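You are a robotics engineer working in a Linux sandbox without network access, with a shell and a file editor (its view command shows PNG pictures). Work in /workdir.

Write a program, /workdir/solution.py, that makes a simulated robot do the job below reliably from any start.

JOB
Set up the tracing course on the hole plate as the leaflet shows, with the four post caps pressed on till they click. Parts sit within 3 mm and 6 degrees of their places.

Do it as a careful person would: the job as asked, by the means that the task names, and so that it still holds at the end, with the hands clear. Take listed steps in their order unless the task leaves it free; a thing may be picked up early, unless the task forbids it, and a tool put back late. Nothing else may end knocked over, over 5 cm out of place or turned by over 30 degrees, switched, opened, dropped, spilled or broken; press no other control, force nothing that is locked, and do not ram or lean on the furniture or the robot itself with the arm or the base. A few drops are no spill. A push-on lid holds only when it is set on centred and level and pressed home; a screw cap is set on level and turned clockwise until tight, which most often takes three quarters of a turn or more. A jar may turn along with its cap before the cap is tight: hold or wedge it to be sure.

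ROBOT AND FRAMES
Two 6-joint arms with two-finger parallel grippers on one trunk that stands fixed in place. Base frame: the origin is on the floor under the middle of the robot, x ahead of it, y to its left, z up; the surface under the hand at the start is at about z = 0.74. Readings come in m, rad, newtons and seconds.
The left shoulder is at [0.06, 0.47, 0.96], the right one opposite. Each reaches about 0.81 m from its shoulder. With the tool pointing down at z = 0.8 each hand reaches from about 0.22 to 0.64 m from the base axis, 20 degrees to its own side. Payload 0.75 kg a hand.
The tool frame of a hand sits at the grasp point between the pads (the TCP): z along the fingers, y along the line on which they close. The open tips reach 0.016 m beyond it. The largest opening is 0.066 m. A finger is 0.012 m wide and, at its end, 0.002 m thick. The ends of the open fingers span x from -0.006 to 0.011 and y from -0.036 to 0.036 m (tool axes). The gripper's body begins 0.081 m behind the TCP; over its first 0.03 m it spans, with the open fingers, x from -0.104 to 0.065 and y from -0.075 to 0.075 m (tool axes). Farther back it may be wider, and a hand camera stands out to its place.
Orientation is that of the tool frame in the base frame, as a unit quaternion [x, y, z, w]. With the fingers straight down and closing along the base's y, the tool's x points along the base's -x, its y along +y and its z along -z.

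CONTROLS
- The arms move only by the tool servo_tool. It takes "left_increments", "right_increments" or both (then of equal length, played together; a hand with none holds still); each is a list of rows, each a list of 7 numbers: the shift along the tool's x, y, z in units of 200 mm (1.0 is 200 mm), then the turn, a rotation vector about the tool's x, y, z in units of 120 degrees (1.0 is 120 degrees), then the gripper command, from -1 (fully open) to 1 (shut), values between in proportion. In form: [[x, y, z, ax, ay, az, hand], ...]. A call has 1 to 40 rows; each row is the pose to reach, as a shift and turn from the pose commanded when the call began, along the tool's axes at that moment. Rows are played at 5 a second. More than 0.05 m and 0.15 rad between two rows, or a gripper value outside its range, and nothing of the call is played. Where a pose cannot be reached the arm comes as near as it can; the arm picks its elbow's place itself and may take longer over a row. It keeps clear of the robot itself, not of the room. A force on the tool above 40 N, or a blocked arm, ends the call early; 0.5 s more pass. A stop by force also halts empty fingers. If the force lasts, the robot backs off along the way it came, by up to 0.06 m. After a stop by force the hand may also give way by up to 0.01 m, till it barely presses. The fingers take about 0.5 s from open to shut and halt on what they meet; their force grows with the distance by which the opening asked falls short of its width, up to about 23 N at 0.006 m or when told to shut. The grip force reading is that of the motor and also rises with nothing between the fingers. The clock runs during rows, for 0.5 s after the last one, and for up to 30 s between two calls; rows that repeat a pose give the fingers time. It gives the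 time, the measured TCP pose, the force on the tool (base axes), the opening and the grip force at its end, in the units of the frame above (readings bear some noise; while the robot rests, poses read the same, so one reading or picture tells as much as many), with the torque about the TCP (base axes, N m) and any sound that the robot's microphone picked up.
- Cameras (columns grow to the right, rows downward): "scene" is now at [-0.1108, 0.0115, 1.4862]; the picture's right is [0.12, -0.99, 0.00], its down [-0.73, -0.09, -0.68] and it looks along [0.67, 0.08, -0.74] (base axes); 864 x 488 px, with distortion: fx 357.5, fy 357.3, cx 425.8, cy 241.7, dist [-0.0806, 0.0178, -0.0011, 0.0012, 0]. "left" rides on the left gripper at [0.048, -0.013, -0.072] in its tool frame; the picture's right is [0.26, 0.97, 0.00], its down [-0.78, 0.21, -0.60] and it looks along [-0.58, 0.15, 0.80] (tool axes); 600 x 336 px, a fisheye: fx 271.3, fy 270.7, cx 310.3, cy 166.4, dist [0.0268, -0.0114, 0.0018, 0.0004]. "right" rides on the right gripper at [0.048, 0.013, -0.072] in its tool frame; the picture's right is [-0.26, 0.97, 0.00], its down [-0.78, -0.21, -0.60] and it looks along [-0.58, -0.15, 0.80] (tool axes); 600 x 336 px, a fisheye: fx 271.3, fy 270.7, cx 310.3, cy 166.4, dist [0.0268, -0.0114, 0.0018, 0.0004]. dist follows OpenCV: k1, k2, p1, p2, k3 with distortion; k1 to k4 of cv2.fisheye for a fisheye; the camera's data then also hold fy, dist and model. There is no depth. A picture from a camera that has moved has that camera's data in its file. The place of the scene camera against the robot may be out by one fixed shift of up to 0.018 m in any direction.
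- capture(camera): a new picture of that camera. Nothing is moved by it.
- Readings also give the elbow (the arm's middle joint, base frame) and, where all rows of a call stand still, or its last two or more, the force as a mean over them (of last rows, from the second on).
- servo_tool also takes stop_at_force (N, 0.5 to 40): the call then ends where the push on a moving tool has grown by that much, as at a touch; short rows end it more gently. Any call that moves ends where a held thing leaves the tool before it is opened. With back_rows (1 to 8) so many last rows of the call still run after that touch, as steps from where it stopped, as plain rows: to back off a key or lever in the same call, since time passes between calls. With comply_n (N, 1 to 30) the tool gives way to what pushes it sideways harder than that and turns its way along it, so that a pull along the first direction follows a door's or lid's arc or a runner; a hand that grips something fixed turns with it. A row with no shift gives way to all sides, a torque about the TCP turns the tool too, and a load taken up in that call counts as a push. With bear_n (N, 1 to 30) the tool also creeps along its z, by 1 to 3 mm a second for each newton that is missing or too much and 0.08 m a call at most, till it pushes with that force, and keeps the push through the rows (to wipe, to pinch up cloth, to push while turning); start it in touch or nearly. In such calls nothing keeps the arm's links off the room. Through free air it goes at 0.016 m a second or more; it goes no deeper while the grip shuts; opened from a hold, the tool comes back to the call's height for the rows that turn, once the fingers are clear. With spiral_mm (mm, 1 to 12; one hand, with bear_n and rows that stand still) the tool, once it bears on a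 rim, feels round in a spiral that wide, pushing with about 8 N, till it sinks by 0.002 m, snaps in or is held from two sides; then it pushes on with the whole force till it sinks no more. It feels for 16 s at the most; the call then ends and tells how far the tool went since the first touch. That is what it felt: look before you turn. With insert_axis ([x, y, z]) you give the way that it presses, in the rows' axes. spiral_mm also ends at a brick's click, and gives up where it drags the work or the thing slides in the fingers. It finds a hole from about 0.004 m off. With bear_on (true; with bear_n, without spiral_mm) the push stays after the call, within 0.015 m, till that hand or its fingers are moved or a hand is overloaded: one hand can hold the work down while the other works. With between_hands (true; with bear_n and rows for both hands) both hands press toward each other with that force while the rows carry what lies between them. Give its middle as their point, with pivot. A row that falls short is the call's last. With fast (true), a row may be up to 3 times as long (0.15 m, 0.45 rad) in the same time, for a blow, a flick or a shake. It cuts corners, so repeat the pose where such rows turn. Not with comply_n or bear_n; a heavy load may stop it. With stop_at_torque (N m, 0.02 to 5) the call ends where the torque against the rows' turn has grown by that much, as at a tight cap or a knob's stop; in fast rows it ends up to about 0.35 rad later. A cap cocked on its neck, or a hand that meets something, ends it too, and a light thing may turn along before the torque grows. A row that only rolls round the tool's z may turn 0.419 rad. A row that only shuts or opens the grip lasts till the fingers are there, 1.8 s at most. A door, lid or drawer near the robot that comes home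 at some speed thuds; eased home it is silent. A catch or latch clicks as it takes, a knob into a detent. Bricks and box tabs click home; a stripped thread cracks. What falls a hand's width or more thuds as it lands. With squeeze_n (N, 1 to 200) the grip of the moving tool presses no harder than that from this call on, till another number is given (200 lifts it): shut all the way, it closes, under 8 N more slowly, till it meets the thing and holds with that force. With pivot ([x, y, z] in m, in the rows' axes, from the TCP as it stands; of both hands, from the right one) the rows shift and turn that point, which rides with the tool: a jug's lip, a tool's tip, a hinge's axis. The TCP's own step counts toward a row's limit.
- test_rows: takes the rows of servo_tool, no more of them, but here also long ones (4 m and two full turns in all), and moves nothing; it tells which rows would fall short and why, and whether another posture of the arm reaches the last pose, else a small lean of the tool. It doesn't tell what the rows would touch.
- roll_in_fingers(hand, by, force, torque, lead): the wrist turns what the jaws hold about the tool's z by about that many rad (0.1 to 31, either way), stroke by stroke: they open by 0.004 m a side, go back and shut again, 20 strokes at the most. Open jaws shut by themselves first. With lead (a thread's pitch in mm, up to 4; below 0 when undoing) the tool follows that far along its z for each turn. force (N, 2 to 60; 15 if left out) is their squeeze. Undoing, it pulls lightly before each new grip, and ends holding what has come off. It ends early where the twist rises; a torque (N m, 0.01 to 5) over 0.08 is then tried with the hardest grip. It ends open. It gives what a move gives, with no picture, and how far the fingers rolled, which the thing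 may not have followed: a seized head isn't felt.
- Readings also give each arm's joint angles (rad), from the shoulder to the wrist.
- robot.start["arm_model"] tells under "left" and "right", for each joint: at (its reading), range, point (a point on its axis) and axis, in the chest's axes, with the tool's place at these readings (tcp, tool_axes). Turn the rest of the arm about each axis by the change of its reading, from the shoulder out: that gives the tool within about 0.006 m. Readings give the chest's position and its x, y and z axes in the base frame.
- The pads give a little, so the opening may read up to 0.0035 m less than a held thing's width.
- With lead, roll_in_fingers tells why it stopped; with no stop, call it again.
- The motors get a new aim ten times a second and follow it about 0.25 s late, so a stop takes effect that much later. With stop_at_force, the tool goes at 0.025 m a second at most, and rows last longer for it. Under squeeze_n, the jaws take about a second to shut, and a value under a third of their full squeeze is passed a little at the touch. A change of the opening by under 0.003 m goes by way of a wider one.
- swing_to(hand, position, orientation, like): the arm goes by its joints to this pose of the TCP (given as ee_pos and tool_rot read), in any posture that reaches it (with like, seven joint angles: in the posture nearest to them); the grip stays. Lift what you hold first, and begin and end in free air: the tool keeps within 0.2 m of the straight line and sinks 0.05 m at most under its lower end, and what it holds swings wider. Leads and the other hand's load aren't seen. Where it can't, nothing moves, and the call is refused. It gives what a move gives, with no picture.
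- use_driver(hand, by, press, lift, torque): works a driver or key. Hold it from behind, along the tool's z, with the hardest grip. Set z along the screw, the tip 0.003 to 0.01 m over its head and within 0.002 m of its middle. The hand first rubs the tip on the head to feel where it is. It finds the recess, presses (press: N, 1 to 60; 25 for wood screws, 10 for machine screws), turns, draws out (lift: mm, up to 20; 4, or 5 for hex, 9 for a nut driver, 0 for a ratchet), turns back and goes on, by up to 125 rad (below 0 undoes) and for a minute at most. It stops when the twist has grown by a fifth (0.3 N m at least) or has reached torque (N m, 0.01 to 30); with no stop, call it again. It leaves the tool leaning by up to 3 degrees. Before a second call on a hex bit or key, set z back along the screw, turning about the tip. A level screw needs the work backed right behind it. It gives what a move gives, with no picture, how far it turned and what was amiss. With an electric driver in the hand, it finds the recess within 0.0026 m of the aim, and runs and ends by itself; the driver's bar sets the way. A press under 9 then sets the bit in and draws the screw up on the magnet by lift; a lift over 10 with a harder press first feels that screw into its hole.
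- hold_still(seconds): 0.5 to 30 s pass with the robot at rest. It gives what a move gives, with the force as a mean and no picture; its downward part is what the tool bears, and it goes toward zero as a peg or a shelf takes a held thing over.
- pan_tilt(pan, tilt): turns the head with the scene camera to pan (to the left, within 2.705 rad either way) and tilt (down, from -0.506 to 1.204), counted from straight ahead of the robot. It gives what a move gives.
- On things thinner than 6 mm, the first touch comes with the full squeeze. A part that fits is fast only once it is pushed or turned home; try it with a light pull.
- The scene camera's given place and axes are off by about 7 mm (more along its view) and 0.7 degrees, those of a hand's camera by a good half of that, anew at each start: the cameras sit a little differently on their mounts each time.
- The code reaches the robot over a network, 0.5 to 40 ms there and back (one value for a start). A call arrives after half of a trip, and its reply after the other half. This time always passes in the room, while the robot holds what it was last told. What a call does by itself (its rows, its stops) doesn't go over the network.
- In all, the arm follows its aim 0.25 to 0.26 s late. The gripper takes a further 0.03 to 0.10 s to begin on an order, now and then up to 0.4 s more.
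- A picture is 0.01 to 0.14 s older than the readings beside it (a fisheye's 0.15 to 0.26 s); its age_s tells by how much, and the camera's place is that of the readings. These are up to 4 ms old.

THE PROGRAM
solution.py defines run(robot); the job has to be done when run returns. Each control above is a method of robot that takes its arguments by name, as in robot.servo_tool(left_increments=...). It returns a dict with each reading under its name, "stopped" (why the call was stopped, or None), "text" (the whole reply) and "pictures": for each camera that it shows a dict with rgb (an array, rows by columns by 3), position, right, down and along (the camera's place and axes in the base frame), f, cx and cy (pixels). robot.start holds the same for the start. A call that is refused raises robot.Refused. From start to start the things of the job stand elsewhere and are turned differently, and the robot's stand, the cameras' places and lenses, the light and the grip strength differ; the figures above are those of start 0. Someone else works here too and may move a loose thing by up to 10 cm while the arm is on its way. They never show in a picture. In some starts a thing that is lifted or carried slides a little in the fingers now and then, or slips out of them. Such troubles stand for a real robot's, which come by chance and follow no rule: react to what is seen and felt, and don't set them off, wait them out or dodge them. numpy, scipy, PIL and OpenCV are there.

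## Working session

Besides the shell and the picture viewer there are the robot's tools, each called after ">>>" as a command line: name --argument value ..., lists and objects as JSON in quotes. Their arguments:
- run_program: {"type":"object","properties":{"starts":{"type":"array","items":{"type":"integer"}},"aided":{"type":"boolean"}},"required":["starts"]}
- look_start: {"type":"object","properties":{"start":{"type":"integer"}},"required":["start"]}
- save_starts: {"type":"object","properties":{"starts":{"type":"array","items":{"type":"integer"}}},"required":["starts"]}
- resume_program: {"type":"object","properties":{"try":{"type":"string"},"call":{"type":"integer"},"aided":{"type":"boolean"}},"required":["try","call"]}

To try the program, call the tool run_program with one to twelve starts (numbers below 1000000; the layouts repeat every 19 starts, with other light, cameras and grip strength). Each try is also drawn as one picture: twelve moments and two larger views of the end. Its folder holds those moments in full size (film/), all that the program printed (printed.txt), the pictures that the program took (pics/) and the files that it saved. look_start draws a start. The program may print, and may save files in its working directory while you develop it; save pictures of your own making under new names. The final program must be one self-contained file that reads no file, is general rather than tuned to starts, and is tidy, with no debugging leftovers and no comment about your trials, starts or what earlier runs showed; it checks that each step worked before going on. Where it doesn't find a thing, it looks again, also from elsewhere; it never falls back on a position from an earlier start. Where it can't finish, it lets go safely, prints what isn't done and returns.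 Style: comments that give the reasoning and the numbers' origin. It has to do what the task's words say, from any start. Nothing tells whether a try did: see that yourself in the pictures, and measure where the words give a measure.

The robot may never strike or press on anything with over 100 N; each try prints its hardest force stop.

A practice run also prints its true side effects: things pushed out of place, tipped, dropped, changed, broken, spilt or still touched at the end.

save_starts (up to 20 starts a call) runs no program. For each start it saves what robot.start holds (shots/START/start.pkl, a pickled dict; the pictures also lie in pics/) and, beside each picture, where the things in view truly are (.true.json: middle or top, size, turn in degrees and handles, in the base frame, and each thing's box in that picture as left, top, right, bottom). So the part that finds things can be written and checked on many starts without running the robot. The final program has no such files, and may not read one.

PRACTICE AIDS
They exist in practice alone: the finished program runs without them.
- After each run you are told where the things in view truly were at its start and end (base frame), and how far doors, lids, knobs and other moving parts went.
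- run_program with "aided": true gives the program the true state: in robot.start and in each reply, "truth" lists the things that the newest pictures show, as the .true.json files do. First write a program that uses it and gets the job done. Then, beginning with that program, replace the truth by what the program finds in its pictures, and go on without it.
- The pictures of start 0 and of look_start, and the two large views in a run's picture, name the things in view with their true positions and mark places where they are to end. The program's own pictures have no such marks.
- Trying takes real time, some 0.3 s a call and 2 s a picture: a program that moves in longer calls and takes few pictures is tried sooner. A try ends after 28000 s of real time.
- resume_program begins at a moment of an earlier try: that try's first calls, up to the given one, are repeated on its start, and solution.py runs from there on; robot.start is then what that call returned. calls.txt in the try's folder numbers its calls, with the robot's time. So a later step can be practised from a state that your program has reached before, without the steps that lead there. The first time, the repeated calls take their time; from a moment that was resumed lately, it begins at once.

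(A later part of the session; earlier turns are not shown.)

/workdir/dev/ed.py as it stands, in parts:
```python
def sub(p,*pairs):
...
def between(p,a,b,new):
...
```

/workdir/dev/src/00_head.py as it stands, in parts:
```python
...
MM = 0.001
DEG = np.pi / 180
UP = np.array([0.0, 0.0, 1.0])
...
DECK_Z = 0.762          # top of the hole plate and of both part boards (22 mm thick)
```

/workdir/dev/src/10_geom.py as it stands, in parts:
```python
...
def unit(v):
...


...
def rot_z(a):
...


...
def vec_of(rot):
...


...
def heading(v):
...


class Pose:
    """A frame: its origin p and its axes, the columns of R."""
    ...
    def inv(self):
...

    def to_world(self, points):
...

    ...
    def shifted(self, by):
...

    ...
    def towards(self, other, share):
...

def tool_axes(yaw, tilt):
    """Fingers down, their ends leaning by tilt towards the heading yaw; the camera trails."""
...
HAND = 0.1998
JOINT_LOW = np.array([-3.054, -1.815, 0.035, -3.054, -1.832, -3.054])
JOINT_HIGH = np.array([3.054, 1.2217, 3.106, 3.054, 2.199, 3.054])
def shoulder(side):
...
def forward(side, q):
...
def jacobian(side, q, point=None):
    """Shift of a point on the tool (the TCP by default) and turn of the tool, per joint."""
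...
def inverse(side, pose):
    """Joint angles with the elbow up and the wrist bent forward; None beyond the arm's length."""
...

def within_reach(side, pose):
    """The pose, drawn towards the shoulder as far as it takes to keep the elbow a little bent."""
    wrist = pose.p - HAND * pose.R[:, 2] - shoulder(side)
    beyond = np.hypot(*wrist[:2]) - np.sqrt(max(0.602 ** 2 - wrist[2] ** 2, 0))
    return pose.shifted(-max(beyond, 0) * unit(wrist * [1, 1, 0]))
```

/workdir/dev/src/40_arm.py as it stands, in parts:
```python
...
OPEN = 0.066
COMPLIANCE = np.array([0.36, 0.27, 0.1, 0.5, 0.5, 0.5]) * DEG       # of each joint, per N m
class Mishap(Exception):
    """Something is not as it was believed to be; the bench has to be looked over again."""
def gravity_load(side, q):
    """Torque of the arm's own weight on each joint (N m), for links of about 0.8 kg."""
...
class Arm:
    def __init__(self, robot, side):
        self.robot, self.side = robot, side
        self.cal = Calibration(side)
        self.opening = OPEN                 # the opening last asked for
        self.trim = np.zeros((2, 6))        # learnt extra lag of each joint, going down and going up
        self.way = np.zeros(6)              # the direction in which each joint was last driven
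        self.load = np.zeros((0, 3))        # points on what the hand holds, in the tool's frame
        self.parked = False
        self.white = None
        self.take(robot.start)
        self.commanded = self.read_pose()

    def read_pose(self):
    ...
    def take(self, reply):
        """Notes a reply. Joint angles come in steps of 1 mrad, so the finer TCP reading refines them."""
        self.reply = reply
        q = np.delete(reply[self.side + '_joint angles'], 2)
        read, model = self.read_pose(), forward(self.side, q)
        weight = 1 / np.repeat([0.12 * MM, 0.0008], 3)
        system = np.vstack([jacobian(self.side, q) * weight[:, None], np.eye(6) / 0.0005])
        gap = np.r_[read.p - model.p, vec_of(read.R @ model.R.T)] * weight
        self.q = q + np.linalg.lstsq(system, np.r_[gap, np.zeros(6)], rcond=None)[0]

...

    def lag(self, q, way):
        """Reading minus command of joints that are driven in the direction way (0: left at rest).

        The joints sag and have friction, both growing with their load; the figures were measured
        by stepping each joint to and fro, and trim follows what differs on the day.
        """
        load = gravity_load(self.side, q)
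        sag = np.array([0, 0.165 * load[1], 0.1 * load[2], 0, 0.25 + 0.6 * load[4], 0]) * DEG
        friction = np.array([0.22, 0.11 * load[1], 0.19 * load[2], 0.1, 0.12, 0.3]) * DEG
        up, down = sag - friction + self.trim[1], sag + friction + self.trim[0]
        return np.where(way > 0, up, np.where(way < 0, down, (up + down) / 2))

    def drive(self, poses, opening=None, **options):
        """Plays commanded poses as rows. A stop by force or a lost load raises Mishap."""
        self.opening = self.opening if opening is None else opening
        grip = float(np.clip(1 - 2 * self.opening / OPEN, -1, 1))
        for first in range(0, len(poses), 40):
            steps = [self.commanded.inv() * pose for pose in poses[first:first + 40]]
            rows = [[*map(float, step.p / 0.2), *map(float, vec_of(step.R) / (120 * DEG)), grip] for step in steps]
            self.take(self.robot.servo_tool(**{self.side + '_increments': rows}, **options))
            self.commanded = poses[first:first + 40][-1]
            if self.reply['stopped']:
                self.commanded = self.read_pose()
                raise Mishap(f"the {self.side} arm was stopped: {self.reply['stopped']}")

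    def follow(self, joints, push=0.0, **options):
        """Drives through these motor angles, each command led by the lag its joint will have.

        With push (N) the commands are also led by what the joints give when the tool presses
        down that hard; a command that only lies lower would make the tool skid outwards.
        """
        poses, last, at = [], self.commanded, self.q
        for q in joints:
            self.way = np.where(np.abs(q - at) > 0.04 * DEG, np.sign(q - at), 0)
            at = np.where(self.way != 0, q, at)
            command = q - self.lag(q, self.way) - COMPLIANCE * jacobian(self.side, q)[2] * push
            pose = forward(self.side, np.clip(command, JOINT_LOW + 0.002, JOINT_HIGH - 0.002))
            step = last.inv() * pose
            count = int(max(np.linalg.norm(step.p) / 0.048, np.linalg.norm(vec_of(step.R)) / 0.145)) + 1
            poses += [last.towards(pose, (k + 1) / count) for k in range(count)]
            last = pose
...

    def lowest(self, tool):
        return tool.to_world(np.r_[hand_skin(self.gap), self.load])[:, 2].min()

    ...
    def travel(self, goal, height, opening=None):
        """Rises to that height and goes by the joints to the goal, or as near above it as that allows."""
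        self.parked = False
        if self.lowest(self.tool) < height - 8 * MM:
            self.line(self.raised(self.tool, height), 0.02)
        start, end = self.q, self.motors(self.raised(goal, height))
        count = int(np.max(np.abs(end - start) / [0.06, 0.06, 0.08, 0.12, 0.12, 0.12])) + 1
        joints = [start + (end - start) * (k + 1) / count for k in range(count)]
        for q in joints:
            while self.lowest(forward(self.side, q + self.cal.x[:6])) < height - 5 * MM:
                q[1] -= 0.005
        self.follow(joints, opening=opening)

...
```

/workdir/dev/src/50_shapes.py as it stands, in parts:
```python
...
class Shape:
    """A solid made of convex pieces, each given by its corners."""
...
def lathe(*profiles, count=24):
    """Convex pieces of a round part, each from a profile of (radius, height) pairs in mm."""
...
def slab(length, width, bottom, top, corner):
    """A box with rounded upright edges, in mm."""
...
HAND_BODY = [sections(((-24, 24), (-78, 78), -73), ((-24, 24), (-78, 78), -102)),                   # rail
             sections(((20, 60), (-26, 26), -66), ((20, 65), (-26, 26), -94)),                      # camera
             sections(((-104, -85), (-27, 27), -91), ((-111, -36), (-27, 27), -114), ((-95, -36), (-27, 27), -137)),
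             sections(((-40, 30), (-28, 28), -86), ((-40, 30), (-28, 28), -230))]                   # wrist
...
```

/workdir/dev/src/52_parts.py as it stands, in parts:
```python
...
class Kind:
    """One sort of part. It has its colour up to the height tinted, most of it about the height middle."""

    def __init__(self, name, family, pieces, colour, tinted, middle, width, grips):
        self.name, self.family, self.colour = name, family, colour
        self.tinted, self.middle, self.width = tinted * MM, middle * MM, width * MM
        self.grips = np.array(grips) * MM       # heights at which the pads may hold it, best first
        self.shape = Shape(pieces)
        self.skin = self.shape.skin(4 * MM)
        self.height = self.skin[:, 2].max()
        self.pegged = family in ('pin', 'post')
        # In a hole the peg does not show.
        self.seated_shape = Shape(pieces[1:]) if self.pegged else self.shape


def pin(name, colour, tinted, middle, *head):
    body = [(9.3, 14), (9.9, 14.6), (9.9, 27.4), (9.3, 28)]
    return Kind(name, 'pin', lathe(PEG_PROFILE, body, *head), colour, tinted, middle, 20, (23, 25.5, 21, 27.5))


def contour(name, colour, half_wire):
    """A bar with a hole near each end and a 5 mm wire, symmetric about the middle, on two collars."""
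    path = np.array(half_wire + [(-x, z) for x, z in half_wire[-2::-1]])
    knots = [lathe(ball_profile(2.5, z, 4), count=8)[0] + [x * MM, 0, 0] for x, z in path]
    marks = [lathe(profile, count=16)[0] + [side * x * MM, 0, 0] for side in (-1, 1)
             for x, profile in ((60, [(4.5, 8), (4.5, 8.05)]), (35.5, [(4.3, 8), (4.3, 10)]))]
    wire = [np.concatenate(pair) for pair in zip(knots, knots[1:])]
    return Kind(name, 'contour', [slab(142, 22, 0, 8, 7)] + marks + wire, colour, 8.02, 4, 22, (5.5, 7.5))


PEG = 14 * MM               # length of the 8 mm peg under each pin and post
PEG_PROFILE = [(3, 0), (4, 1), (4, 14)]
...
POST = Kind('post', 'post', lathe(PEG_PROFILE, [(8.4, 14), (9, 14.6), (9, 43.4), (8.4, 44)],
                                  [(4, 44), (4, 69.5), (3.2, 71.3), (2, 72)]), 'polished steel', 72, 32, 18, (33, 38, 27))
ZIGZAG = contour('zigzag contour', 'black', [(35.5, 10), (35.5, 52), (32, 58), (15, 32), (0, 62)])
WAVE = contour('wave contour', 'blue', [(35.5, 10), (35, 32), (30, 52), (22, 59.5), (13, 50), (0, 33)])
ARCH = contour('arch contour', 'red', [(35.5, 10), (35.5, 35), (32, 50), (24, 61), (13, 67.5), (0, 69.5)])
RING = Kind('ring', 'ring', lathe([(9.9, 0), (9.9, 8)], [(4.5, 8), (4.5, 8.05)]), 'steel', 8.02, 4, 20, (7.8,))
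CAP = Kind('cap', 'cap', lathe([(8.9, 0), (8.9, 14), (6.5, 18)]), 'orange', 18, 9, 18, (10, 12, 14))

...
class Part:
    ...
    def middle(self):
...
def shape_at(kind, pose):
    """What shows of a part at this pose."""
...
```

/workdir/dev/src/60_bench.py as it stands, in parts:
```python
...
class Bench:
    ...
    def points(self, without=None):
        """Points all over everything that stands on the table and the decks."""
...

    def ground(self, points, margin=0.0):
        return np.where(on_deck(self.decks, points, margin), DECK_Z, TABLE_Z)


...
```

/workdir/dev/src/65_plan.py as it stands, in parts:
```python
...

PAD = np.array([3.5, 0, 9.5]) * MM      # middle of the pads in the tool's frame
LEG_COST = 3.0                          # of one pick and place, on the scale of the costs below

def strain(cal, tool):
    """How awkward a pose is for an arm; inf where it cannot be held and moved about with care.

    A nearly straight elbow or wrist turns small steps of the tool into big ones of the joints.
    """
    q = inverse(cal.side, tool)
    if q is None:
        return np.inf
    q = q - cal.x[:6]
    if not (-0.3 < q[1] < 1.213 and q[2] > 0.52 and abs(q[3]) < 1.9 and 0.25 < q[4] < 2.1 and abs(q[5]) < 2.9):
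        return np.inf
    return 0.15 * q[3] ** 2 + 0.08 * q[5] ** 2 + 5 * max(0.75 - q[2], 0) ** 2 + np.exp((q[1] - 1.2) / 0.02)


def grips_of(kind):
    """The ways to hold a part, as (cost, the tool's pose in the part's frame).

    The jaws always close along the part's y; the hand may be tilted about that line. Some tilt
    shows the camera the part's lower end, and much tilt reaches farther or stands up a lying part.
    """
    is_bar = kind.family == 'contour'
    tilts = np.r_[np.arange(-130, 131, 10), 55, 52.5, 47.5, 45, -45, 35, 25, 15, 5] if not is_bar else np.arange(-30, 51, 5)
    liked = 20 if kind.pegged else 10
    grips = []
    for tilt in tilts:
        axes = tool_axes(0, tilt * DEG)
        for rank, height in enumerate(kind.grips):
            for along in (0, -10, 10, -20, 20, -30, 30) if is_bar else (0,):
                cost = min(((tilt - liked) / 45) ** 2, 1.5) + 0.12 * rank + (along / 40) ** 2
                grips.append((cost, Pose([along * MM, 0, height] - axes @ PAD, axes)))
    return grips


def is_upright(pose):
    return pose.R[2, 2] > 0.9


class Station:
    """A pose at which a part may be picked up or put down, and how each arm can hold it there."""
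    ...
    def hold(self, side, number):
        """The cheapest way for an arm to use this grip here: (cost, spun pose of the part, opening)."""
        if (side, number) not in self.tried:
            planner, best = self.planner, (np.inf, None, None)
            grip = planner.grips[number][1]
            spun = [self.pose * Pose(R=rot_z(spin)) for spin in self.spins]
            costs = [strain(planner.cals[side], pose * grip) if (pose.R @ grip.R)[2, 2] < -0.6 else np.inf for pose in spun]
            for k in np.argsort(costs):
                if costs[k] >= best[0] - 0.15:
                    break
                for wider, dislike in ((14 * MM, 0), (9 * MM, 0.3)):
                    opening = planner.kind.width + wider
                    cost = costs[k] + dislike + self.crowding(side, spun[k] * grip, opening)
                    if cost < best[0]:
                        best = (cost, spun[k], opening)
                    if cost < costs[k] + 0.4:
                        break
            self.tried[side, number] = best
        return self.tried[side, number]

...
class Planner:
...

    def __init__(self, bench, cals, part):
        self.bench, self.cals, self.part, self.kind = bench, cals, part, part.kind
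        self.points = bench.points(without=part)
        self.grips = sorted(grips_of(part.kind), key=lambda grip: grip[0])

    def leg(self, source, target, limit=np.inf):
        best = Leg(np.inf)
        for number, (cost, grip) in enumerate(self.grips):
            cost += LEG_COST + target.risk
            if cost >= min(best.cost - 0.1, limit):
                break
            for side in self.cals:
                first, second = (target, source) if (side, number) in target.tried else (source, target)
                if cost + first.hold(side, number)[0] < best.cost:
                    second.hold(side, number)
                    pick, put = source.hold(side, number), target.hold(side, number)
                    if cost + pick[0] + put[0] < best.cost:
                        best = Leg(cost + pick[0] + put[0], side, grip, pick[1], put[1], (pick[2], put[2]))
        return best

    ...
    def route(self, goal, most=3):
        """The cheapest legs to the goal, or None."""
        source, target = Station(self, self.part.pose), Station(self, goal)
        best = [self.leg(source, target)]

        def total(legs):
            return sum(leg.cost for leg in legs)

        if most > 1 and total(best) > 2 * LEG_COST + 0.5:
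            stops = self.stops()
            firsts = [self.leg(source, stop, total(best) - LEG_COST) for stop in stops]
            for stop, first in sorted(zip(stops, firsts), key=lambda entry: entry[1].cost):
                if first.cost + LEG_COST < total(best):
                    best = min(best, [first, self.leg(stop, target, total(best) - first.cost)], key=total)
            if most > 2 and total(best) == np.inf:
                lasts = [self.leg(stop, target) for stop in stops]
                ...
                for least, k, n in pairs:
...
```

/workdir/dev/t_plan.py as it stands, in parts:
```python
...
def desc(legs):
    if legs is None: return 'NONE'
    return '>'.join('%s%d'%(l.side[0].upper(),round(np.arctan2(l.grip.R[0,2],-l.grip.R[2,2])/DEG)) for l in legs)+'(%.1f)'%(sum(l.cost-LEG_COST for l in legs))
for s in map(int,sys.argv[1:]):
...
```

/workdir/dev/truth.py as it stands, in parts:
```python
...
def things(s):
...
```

View /tmp/g.png

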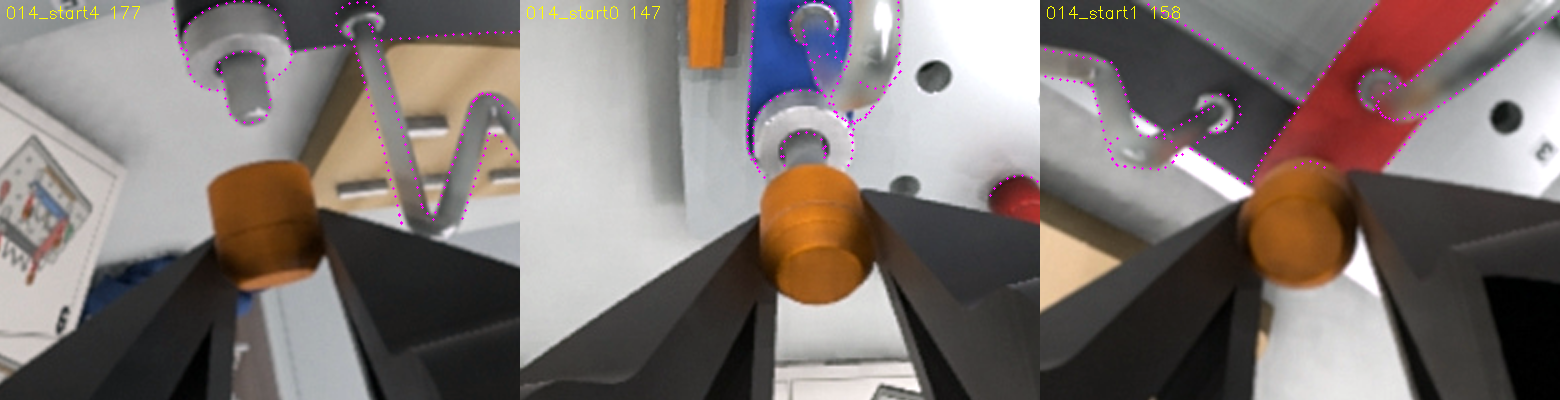

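```bash
cd /workdir/dev; cp -r src /tmp/src_014; cat ed.py; python3 - <<'EOF'
from ed import *
sub('src/10_geom.py',
'''def within_reach(side, pose):
    """The pose, drawn towards the shoulder as far as it takes to keep the elbow a little bent."""
    wrist = pose.p - HAND * pose.R[:, 2] - shoulder(side)
    beyond = np.hypot(*wrist[:2]) - np.sqrt(max(0.602 ** 2 - wrist[2] ** 2, 0))
    return pose.shifted(-max(beyond, 0) * unit(wrist * [1, 1, 0]))
''',
'''def past_trunk(tool):
    """How far the hand is inside the room that the robot keeps free before its trunk (found with test_rows)."""
    corners = tool.to_world(HAND_CORNERS)
    return 0.178 - np.min(corners[:, 0] + 2 * np.maximum(corners[:, 2] - 0.97, 0))


def within_reach(side, pose):
    """The pose, moved as far as it takes to keep the hand off the trunk and the elbow a little bent."""
    pose = pose.shifted([max(past_trunk(pose), 0), 0, 0])
    wrist = pose.p - HAND * pose.R[:, 2] - shoulder(side)
    beyond = np.hypot(*wrist[:2]) - np.sqrt(max(0.602 ** 2 - wrist[2] ** 2, 0))
    return pose.shifted(-max(beyond, 0) * unit(wrist * [1, 1, 0]))


''')
sub('src/50_shapes.py','''# wrist

''','''# wrist
HAND_CORNERS = np.concatenate(HAND_BODY)
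PAD = np.array([3.5, 0, 9.5]) * MM      # middle of the pads

''')
sub('src/65_plan.py','''PAD = np.array([3.5, 0, 9.5]) * MM      # middle of the pads in the tool's frame
''','')
sub('src/40_arm.py',
'''        self.trim = np.zeros((2, 6))        # learnt extra lag of each joint, going down and going up
        self.way = np.zeros(6)              # the direction in which each joint was last driven
''','''        self.way = np.zeros(6)              # the direction in which each joint was last driven
        self.stray = np.zeros(6)            # what the joints last lagged beyond the model, in free air
        self.clicked = False                # whether a click was heard since this was last cleared
''',
'''        self.reply = reply
''','''        self.reply = reply
        self.clicked |= any(line.startswith('heard') and ('snap' in line or 'click' in line)
                            for line in reply.get('text', '').splitlines())
''')
between('src/40_arm.py','    def lag(self, q, way):','    def lowest(self, tool):','''    def lag(self, q, way):
        """Reading minus command of joints that are driven in the direction way (0: left at rest).

        The joints sag and have friction, both growing with their load; the figures were measured
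        by stepping each joint to and fro. While the arm moves, its aim scatters by half a
        millimetre, which shakes a nearly straight elbow loose from most of its friction.
        """
        load = gravity_load(self.side, q)
        sag = np.array([0, 0.15 * load[1], 0.17 * load[2], 0, 0.2 + 0.6 * load[4], 0])
        elbow = 0.12 * load[2] * np.clip((q[2] - 0.5) / 0.8, 0.2, 1)
        return (sag - way * np.array([0.25, 0.095 * load[1], elbow, 0.06, 0.06, 0.42])) * DEG

    def bearing(self):
        """The force (N) with which the tool, on its way down, rests on something: it holds the shoulder back."""
        held_back = inverse(self.side, self.commanded) + self.lag(self.q, self.way) - self.q
        return -held_back[1] / (COMPLIANCE[1] * jacobian(self.side, self.q)[2, 1])

    def drive(self, poses, opening=None):
        """Plays commanded poses as rows. A stop by force, a lost load or a pose not reached raises Mishap."""
        self.opening = self.opening if opening is None else opening
        grip = float(np.clip(1 - 2 * self.opening / OPEN, -1, 1))
        for first in range(0, len(poses), 40):
            steps = [self.commanded.inv() * pose for pose in poses[first:first + 40]]
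            rows = [[*map(float, step.p / 0.2), *map(float, vec_of(step.R) / (120 * DEG)), grip] for step in steps]
            self.take(self.robot.servo_tool(**{self.side + '_increments': rows}))
            self.commanded = poses[first:first + 40][-1]
            if self.reply['stopped']:
                self.commanded = self.read_pose()
                raise Mishap(f"the {self.side} arm was stopped: {self.reply['stopped']}")
            if 'out of reach' in self.reply['text']:
                self.commanded = forward(self.side, self.q - self.lag(self.q, self.way))
                raise Mishap(f'the {self.side} arm fell short')

    def command(self, joints, opening=None):
        """Plays these joint commands, with rows in between where a step is longer than a row may be."""
        poses, last = [], self.commanded
        for q in joints:
            pose = forward(self.side, np.clip(q, JOINT_LOW + 0.002, JOINT_HIGH - 0.002))
            step = last.inv() * pose
            count = int(max(np.linalg.norm(step.p) / 0.048, np.linalg.norm(vec_of(step.R)) / 0.145)) + 1
            poses += [last.towards(pose, (k + 1) / count) for k in range(count)]
            last = pose
        self.drive(poses, opening)

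    def follow(self, joints, opening=None):
        """Drives through these motor angles, each command led by the lag that its joint will have."""
        commands, at = [], self.q
        for q in joints:
            self.way = np.where(np.abs(q - at) > 0.04 * DEG, np.sign(q - at), 0)
            at = np.where(self.way != 0, q, at)
            commands.append(q - self.lag(q, self.way))
        self.command(commands, opening)

    def motors(self, pose):
        q = self.cal.motors(within_reach(self.side, pose))
        if q is None:
            raise Mishap(f'a place is too far for the {self.side} arm')
        return q

    def line(self, goal, step=0.03):
        """Moves the tool straight to a true pose, to within a few millimetres."""
        start = self.tool
        count = int(max(np.linalg.norm(goal.p - start.p) / step,
                        np.linalg.norm(vec_of(start.R.T @ goal.R)) / 0.1)) + 1
        self.follow([self.motors(start.towards(goal, (k + 1) / count)) for k in range(count)])

    def miss(self, goal, point):
        """The shift of a point on the tool and the turn that are still wanting to a pose."""
        tool = self.tool
        return np.r_[goal.to_world(point) - tool.to_world(point), vec_of(goal.R @ tool.R.T)]

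    def nudge(self, goal, point, drop, free):
        """One fine step: a point on the tool goes down by drop and sideways to where the goal has it.

        Turning back a big joint takes a jump of the command across its friction and stirs up the
        scatter. So the shoulder only goes on downwards, waist and elbow rest, and the light wrist
        steers, at the price of a slight lean. In free air what the wrist missed is made up for;
        in touch it is not, as that would wind up a push.
        """
        slopes = jacobian(self.side, self.q + self.cal.x[:6], self.tool.to_world(point))
        care = 1 / np.array([0.2 * MM, 0.2 * MM, 0.5 * MM, 1.5 * DEG, 1.5 * DEG, 0.3 * DEG])
        miss, step = self.miss(goal, point), np.zeros(6)
        miss[2] = -drop
        for joints in ([1, 3, 4, 5], [3, 4, 5]):
            step[:] = 0
            step[joints] = np.linalg.lstsq(slopes[:, joints] * care[:, None], miss * care, rcond=None)[0]
            if step[1] >= 0:
                break
        command = inverse(self.side, self.commanded)
        before = self.lag(self.q, self.way)
        give = 0 if free else COMPLIANCE * slopes[2] * max(self.bearing(), 0)
        if free:
            self.stray = self.q - command - before
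        self.way = np.where(np.abs(step) > 0.04 * DEG, np.sign(step), self.way)
        lag = self.lag(self.q, self.way)
        command[1] += step[1] + before[1] - lag[1]
        command[3:] = (self.q + step - lag - self.stray - give)[3:]
        self.command([command])

    def settle(self, goal, point=PAD, height=1 * MM):
        """Comes down through free air to a pose: to within height of it, and about 0.4 mm sideways."""
        for attempt in range(3):
            miss = self.miss(goal, point)
            if attempt or np.hypot(*miss[:2]) > 3.5 * MM or np.abs(miss[3:]).max() > 2 * DEG or not -9 * MM < miss[2] < height:
                if miss[2] > -9 * MM:
                    self.line(goal.shifted(12 * MM * UP), 0.012)
                self.line(goal.shifted(5 * MM * UP), 0.01)
            for _ in range(7):
                miss = self.miss(goal, point)
                if miss[2] > -height and np.hypot(*miss[:2]) < 0.4 * MM and abs(miss[5]) < 0.35 * DEG:
                    break
                self.nudge(goal, point, np.clip(-0.8 * miss[2], 0, 4 * MM) * (miss[2] < -height / 2), True)
            if self.miss(goal, point)[2] < height + 0.5 * MM:
                break
        self.stray = self.q - inverse(self.side, self.commanded) - self.lag(self.q, self.way)

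    def lower(self, goal, point, force, step=3 * MM):
        """Lets the tool down till it is at the goal, rests on something with that force, or clicks."""
        for _ in range(40):
            left = -self.miss(goal, point)[2]
            if left < 0.7 * MM or self.clicked:
                break
            self.nudge(goal, point, min(left, np.clip(left - 5 * MM, 3 * MM, step)) if left > 2 * MM else 2 * MM, False)
            if self.bearing() > force and left + self.miss(goal, point)[2] < 1.2 * MM:
                break

    def relax(self):
        """Takes the push off, so that the hand stays where it is when it lets go."""
        self.follow([self.q])

''')
sub('src/40_arm.py','self.follow(joints, opening=opening)','self.follow(joints, opening)')

# parts: holds
sub('src/52_parts.py',
'''    """One sort of part. It has its colour up to the height tinted, most of it about the height middle."""

    def __init__(self, name, family, pieces, colour, tinted, middle, width, grips):
''','''    """One sort of part. It has its colour up to the height tinted, most of it about the height middle.

    holds says where the pads may take it: (x, height, thickness there, cost).
    """

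    def __init__(self, name, family, pieces, colour, tinted, middle, width, holds):
''',
'''        self.grips = np.array(grips) * MM       # heights at which the pads may hold it, best first
''','''        self.holds = np.array(holds) * [MM, MM, MM, 1]
''',
'''def pin(name''','''def round_holds(width, *heights):
    return [(0, height, width, 0.12 * rank) for rank, height in enumerate(heights)]


def pin(name''',
'''    return Kind(name, 'pin', lathe(PEG_PROFILE, body, *head), colour, tinted, middle, 20, (23, 25.5, 21, 27.5))''',
'''    return Kind(name, 'pin', lathe(PEG_PROFILE, body, *head), colour, tinted, middle, 20, round_holds(20, 23, 21, 25.5, 27.5))''',
'''    return Kind(name, 'contour', [slab(142, 22, 0, 8, 7)] + marks + wire, colour, 8.02, 4, 22, (5.5, 7.5))''',
'''    # The bar is thin, so a deep grip on it stands more sliding. Where the hand has no room for that, the wire serves.
    holds = [(x, height, 22, cost + (x / 25) ** 2) for x in (0, -10, 10, -20, 20) for height, cost in ((1.5, 0), (4, 0.3), (7.5, 1))]
    holds.append((0, half_wire[-1][1] - 1, 5, WIRE_COST))
    return Kind(name, 'contour', [slab(142, 22, 0, 8, 7)] + marks + wire, colour, 8.02, 4, 22, holds)''',
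'''PEG = 14 * MM ''','''WIRE_COST = 0.8
PEG = 14 * MM ''',
"72, 32, 18, (33, 38, 27))","72, 32, 18,\n            round_holds(18, 33, 38, 27))",
"4, 20, (7.8,))","4, 20, round_holds(20, 7.8))",
"18, 9, 18, (10, 12, 14))","18, 9, 18, round_holds(18, 10, 12, 14))")

between('src/65_plan.py','def grips_of(kind):','def is_upright','''class Grip:
    """A way to hold a part. The jaws close along its y; the hand is tilted about that line."""

    def __init__(self, cost, pad, tilt, width):
        self.cost, self.pad, self.tilt, self.width = cost, pad, tilt, width
        axes = tool_axes(0, tilt)
        self.pose = Pose(pad - axes @ PAD, axes)        # of the tool in the part's frame

    def resembles(self, other):
        return abs(self.tilt - other.tilt) < 12 * DEG and self.width == other.width


def grips_of(kind):
    """Some tilt shows the camera the part's lower end; much tilt reaches farther or stands up a lying part."""
    tilts = np.r_[np.arange(-130, 131, 10), 55, 52.5, 47.5, 45, -45, 35, 25, 15, 5]
    if kind.family == 'contour':
        tilts = np.arange(-40, 51, 5)
    liked = 20 if kind.pegged else 10
    return [Grip(cost + min(((tilt - liked) / 40) ** 2, 1.7), np.array([along, 0, height]), tilt * DEG, width)
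            for tilt in tilts for along, height, width, cost in kind.holds]


''')
sub('src/65_plan.py',
'''LEG_COST = 3.0 ''','''LEG_COST = 2.0 ''',
'''    if q is None:
        return np.inf
''','''    if q is None or past_trunk(tool) > 1e-6:
        return np.inf
''',
'''            grip = planner.grips[number][1]
''','''            grip, width = planner.grips[number].pose, planner.grips[number].width
''',
'opening = planner.kind.width + wider','opening = width + wider',
'''    def __init__(self, bench, cals, part):
        self.bench, self.cals, self.part, self.kind = bench, cals, part, part.kind
        self.points = bench.points(without=part)
        self.grips = sorted(grips_of(part.kind), key=lambda grip: grip[0])
''','''    def __init__(self, bench, cals, part, failed=()):
        self.bench, self.cals, self.part, self.kind = bench, cals, part, part.kind
        self.failed = failed        # legs that went wrong with this kind of part; their like is avoided
        self.points = bench.points(without=part)
        self.grips = sorted(grips_of(part.kind), key=lambda grip: grip.cost)
''',
'''        for number, (cost, grip) in enumerate(self.grips):
            cost += LEG_COST + target.risk
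            if cost >= min(best.cost - 0.1, limit):
                break
            for side in self.cals:
''','''        for number, grip in enumerate(self.grips):
            least = grip.cost + LEG_COST + target.risk
            if least >= min(best.cost - 0.1, limit):
                break
            for side in self.cals:
                cost = least + 0.7 * sum(leg.side == side and leg.grip.resembles(grip) for leg in self.failed)
''',
'source, target = Station(self, self.part.pose), Station(self, goal)','source, target = Station(self, self.bench.at_rest(self.part)), Station(self, goal)')
sub('src/60_bench.py',
'''    def ground(self, points, margin=0.0):
''','''    def at_rest(self, part):
        """A part's pose without the millimetre of error that would have it float or sunk in."""
        pose = part.pose
        if shape_at(part.kind, pose) is not part.kind.shape:
            return Pose([*pose.p[:2], DECK_Z - PEG], pose.R)
        skin = pose.to_world(part.kind.skin)
        gap = skin[:, 2] - self.ground(part.middle)
        if part.kind.family == 'contour' and pose.R[2, 2] > 0.998:
            pose = Pose(pose.p, rot_z(heading(pose.R[:, 0])))
            gap = np.array([pose.p[2] - self.ground(pose.p)])
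        return pose.shifted(-gap.min() * UP) if gap.min() < 3 * MM else pose

    def assembly(self, origin):
        """What has been put in place round about a pose, as one shape in that pose's frame; None if nothing."""
        pieces = [(origin.inv() * part.pose).to_world(piece) for part in self.parts for piece in part.kind.seated_shape.pieces
                  if part.step and np.linalg.norm(part.pose.p - origin.p) < 0.14]
        return Shape(pieces) if pieces else None

    def ground(self, points, margin=0.0):
''')
EOF
sed -i "s/round(np.arctan2(l.grip.R\[0,2\],-l.grip.R\[2,2\])\/DEG)) for l in legs)/round(l.grip.tilt\/DEG))+('w' if l.grip.width<0.01 else '@%d,%d'%tuple(l.grip.pad[[0,2]]*1000) if l.grip.width>0.021 else '') for l in legs)/" t_plan.py; grep -n "s==7\|zigzag\|wave" tb.py | head; python3 -c "
from lib import *
print([t['name'] for t in things(7)])"
```

```text
def sub(p,*pairs):
    s=open('/workdir/dev/src/'+p).read()
    for a,b in zip(pairs[::2],pairs[1::2]):
        assert s.count(a)==1,(p,s.count(a),a); s=s.replace(a,b)
    open('/workdir/dev/src/'+p,'w').write(s)
def between(p,a,b,new):
    s=open('/workdir/dev/src/'+p).read(); i=s.index(a); j=s.index(b,i) if b else len(s)
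    open('/workdir/dev/src/'+p,'w').write(s[:i]+new+s[j:])
['hole plate', 'gauge ball', 'teach point', 'finish cone', 'course post', 'course post', 'course post', 'course post', 'wave contour', 'zigzag contour', 'arch contour', 'spacer ring', 'spacer ring', 'post cap', 'post cap', 'post cap']Traceback (most recent call last):
  File "<stdin>", line 2, in <module>
  File "/workdir/dev/ed.py", line 2, in sub
    s=open('/workdir/dev/src/'+p).read()
      ~~~~^^^^^^^^^^^^^^^^^^^^^^^
FileNotFoundError: [Errno 2] No such file or directory: '/workdir/dev/src/src/10_geom.py'
```

```bash
cd /workdir/dev; wc -l src/*; cat mk.sh ed.py; cat src/00_head.py src/10_geom.py
```

```text
   16 src/00_head.py
  132 src/10_geom.py
  115 src/20_view.py
  177 src/30_plate.py
  204 src/40_arm.py
   33 src/45_calib.py
  110 src/50_shapes.py
   88 src/52_parts.py
   73 src/55_fit.py
  100 src/60_bench.py
  177 src/65_plan.py
  150 src/70_search.py
  356 src/80_work.py
   52 src/90_run.py
 1783 total
#!/bin/bash
cd /workdir/dev; cat src/*.py "$@" > ../solution.py; python3 -c "exec(compile(open('/workdir/solution.py').read().replace(\"open('log.txt','w')\",'None'),'s','exec'))"
def sub(p,*pairs):
    s=open('/workdir/dev/src/'+p).read()
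    for a,b in zip(pairs[::2],pairs[1::2]):
        assert s.count(a)==1,(p,s.count(a),a); s=s.replace(a,b)
    open('/workdir/dev/src/'+p,'w').write(s)
def between(p,a,b,new):
    s=open('/workdir/dev/src/'+p).read(); i=s.index(a); j=s.index(b,i) if b else len(s)
    open('/workdir/dev/src/'+p,'w').write(s[:i]+new+s[j:])
"""Set up the tracing course on the hole plate."""
import itertools

import cv2
import numpy as np
from scipy.optimize import least_squares
from scipy.spatial import ConvexHull, cKDTree
from scipy.spatial.transform import Rotation

MM = 0.001
DEG = np.pi / 180
UP = np.array([0.0, 0.0, 1.0])
TABLE_Z = 0.74
DECK_Z = 0.762          # top of the hole plate and of both part boards (22 mm thick)


# ---------------------------------------------------------------- geometry

def unit(v):
    v = np.asarray(v, float)
    return v / (np.linalg.norm(v, axis=-1, keepdims=True) + 1e-12)


def rot_y(a):
    c, s = np.cos(a), np.sin(a)
    return np.array([[c, 0, s], [0, 1, 0], [-s, 0, c]])


def rot_z(a):
    c, s = np.cos(a), np.sin(a)
    return np.array([[c, -s, 0], [s, c, 0], [0, 0, 1]])


def rot_vec(v):
    return cv2.Rodrigues(np.asarray(v, float))[0]


def vec_of(rot):
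    return Rotation.from_matrix(rot).as_rotvec()


def wrap(a):
    return (a + np.pi) % (2 * np.pi) - np.pi


def heading(v):
    return np.arctan2(v[1], v[0])


class Pose:
    """A frame: its origin p and its axes, the columns of R."""

    def __init__(self, p=(0, 0, 0), R=None):
        self.p = np.array(p, float)
        self.R = np.eye(3) if R is None else np.array(R, float)

    def __mul__(self, other):
        return Pose(self.p + self.R @ other.p, self.R @ other.R)

    def inv(self):
        return Pose(-self.R.T @ self.p, self.R.T)

    def to_world(self, points):
        return np.asarray(points, float) @ self.R.T + self.p

    def to_local(self, points):
        return (np.asarray(points, float) - self.p) @ self.R

    def shifted(self, by):
        return Pose(self.p + by, self.R)

    def nudged(self, x):
        """Shifted by x[:3] and turned about its own origin by x[3:], both in the parent's axes."""
        return Pose(self.p + x[:3], rot_vec(x[3:]) @ self.R)

    def towards(self, other, share):
        turn = rot_vec(share * vec_of(self.R.T @ other.R))
        return Pose(self.p + share * (other.p - self.p), self.R @ turn)


def tool_axes(yaw, tilt):
    """Fingers down, their ends leaning by tilt towards the heading yaw; the camera trails."""
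    return rot_z(yaw) @ rot_y(-tilt) @ np.diag([-1.0, 1.0, -1.0])


# ---------------------------------------------------------------- kinematics
# Link lengths: robot.start["arm_model"] with all joints turned back to zero. The arms are
# mirror images, so the waist and both rolls count the other way on the left.

SIDES = {'left': -1.0, 'right': 1.0}
UPPER_ARM = np.array([0.0595, 0.0, 0.3])
FOREARM = 0.3
HAND = 0.1998
JOINT_LOW = np.array([-3.054, -1.815, 0.035, -3.054, -1.832, -3.054])
JOINT_HIGH = np.array([3.054, 1.2217, 3.106, 3.054, 2.199, 3.054])


def shoulder(side):
    return np.array([0.06, -0.47 * SIDES[side], 0.96])


def joint_frames(side, q):
    """Elbow, wrist, the six joint axes and the tool's pose."""
    s = SIDES[side]
    waist = rot_z(s * q[0])
    upper = waist @ rot_y(q[1])
    fore = upper @ rot_y(q[2])
    rolled = fore @ rot_z(s * q[3])
    tool = rolled @ rot_y(q[4]) @ rot_z(s * q[5])
    elbow = shoulder(side) + upper @ UPPER_ARM
    wrist = elbow + FOREARM * fore[:, 2]
    axes = np.array([s * UP, waist[:, 1], waist[:, 1], s * fore[:, 2], rolled[:, 1], s * tool[:, 2]])
    return elbow, wrist, axes, Pose(wrist + HAND * tool[:, 2], tool)


def forward(side, q):
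    return joint_frames(side, q)[3]


def jacobian(side, q, point=None):
    """Shift of a point on the tool (the TCP by default) and turn of the tool, per joint."""
    elbow, wrist, axes, tool = joint_frames(side, q)
    pivots = np.array([shoulder(side), shoulder(side), elbow, wrist, wrist, wrist])
    return np.vstack([np.cross(axes, (tool.p if point is None else point) - pivots).T, axes.T])


def inverse(side, pose):
    """Joint angles with the elbow up and the wrist bent forward; None beyond the arm's length."""
    s = SIDES[side]
    wrist = pose.p - HAND * pose.R[:, 2] - shoulder(side)
    upper, crank = np.linalg.norm(UPPER_ARM), np.arctan2(UPPER_ARM[0], UPPER_ARM[2])
    cos_bend = (wrist @ wrist - upper ** 2 - FOREARM ** 2) / (2 * upper * FOREARM)
    if abs(cos_bend) > 1:
        return None
    bend = np.arccos(cos_bend)
    waist = heading(wrist)
    lift = (np.arctan2(np.hypot(wrist[0], wrist[1]), wrist[2]) - crank
            - np.arctan2(FOREARM * np.sin(bend), upper + FOREARM * np.cos(bend)))
    w = (rot_z(waist) @ rot_y(lift + bend + crank)).T @ pose.R
    return np.array([s * waist, lift, bend + crank, s * np.arctan2(w[1, 2], w[0, 2]),
                     np.arccos(np.clip(w[2, 2], -1, 1)), s * np.arctan2(w[2, 1], -w[2, 0])])


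def within_reach(side, pose):
    """The pose, drawn towards the shoulder as far as it takes to keep the elbow a little bent."""
    wrist = pose.p - HAND * pose.R[:, 2] - shoulder(side)
    beyond = np.hypot(*wrist[:2]) - np.sqrt(max(0.602 ** 2 - wrist[2] ** 2, 0))
    return pose.shifted(-max(beyond, 0) * unit(wrist * [1, 1, 0]))
```

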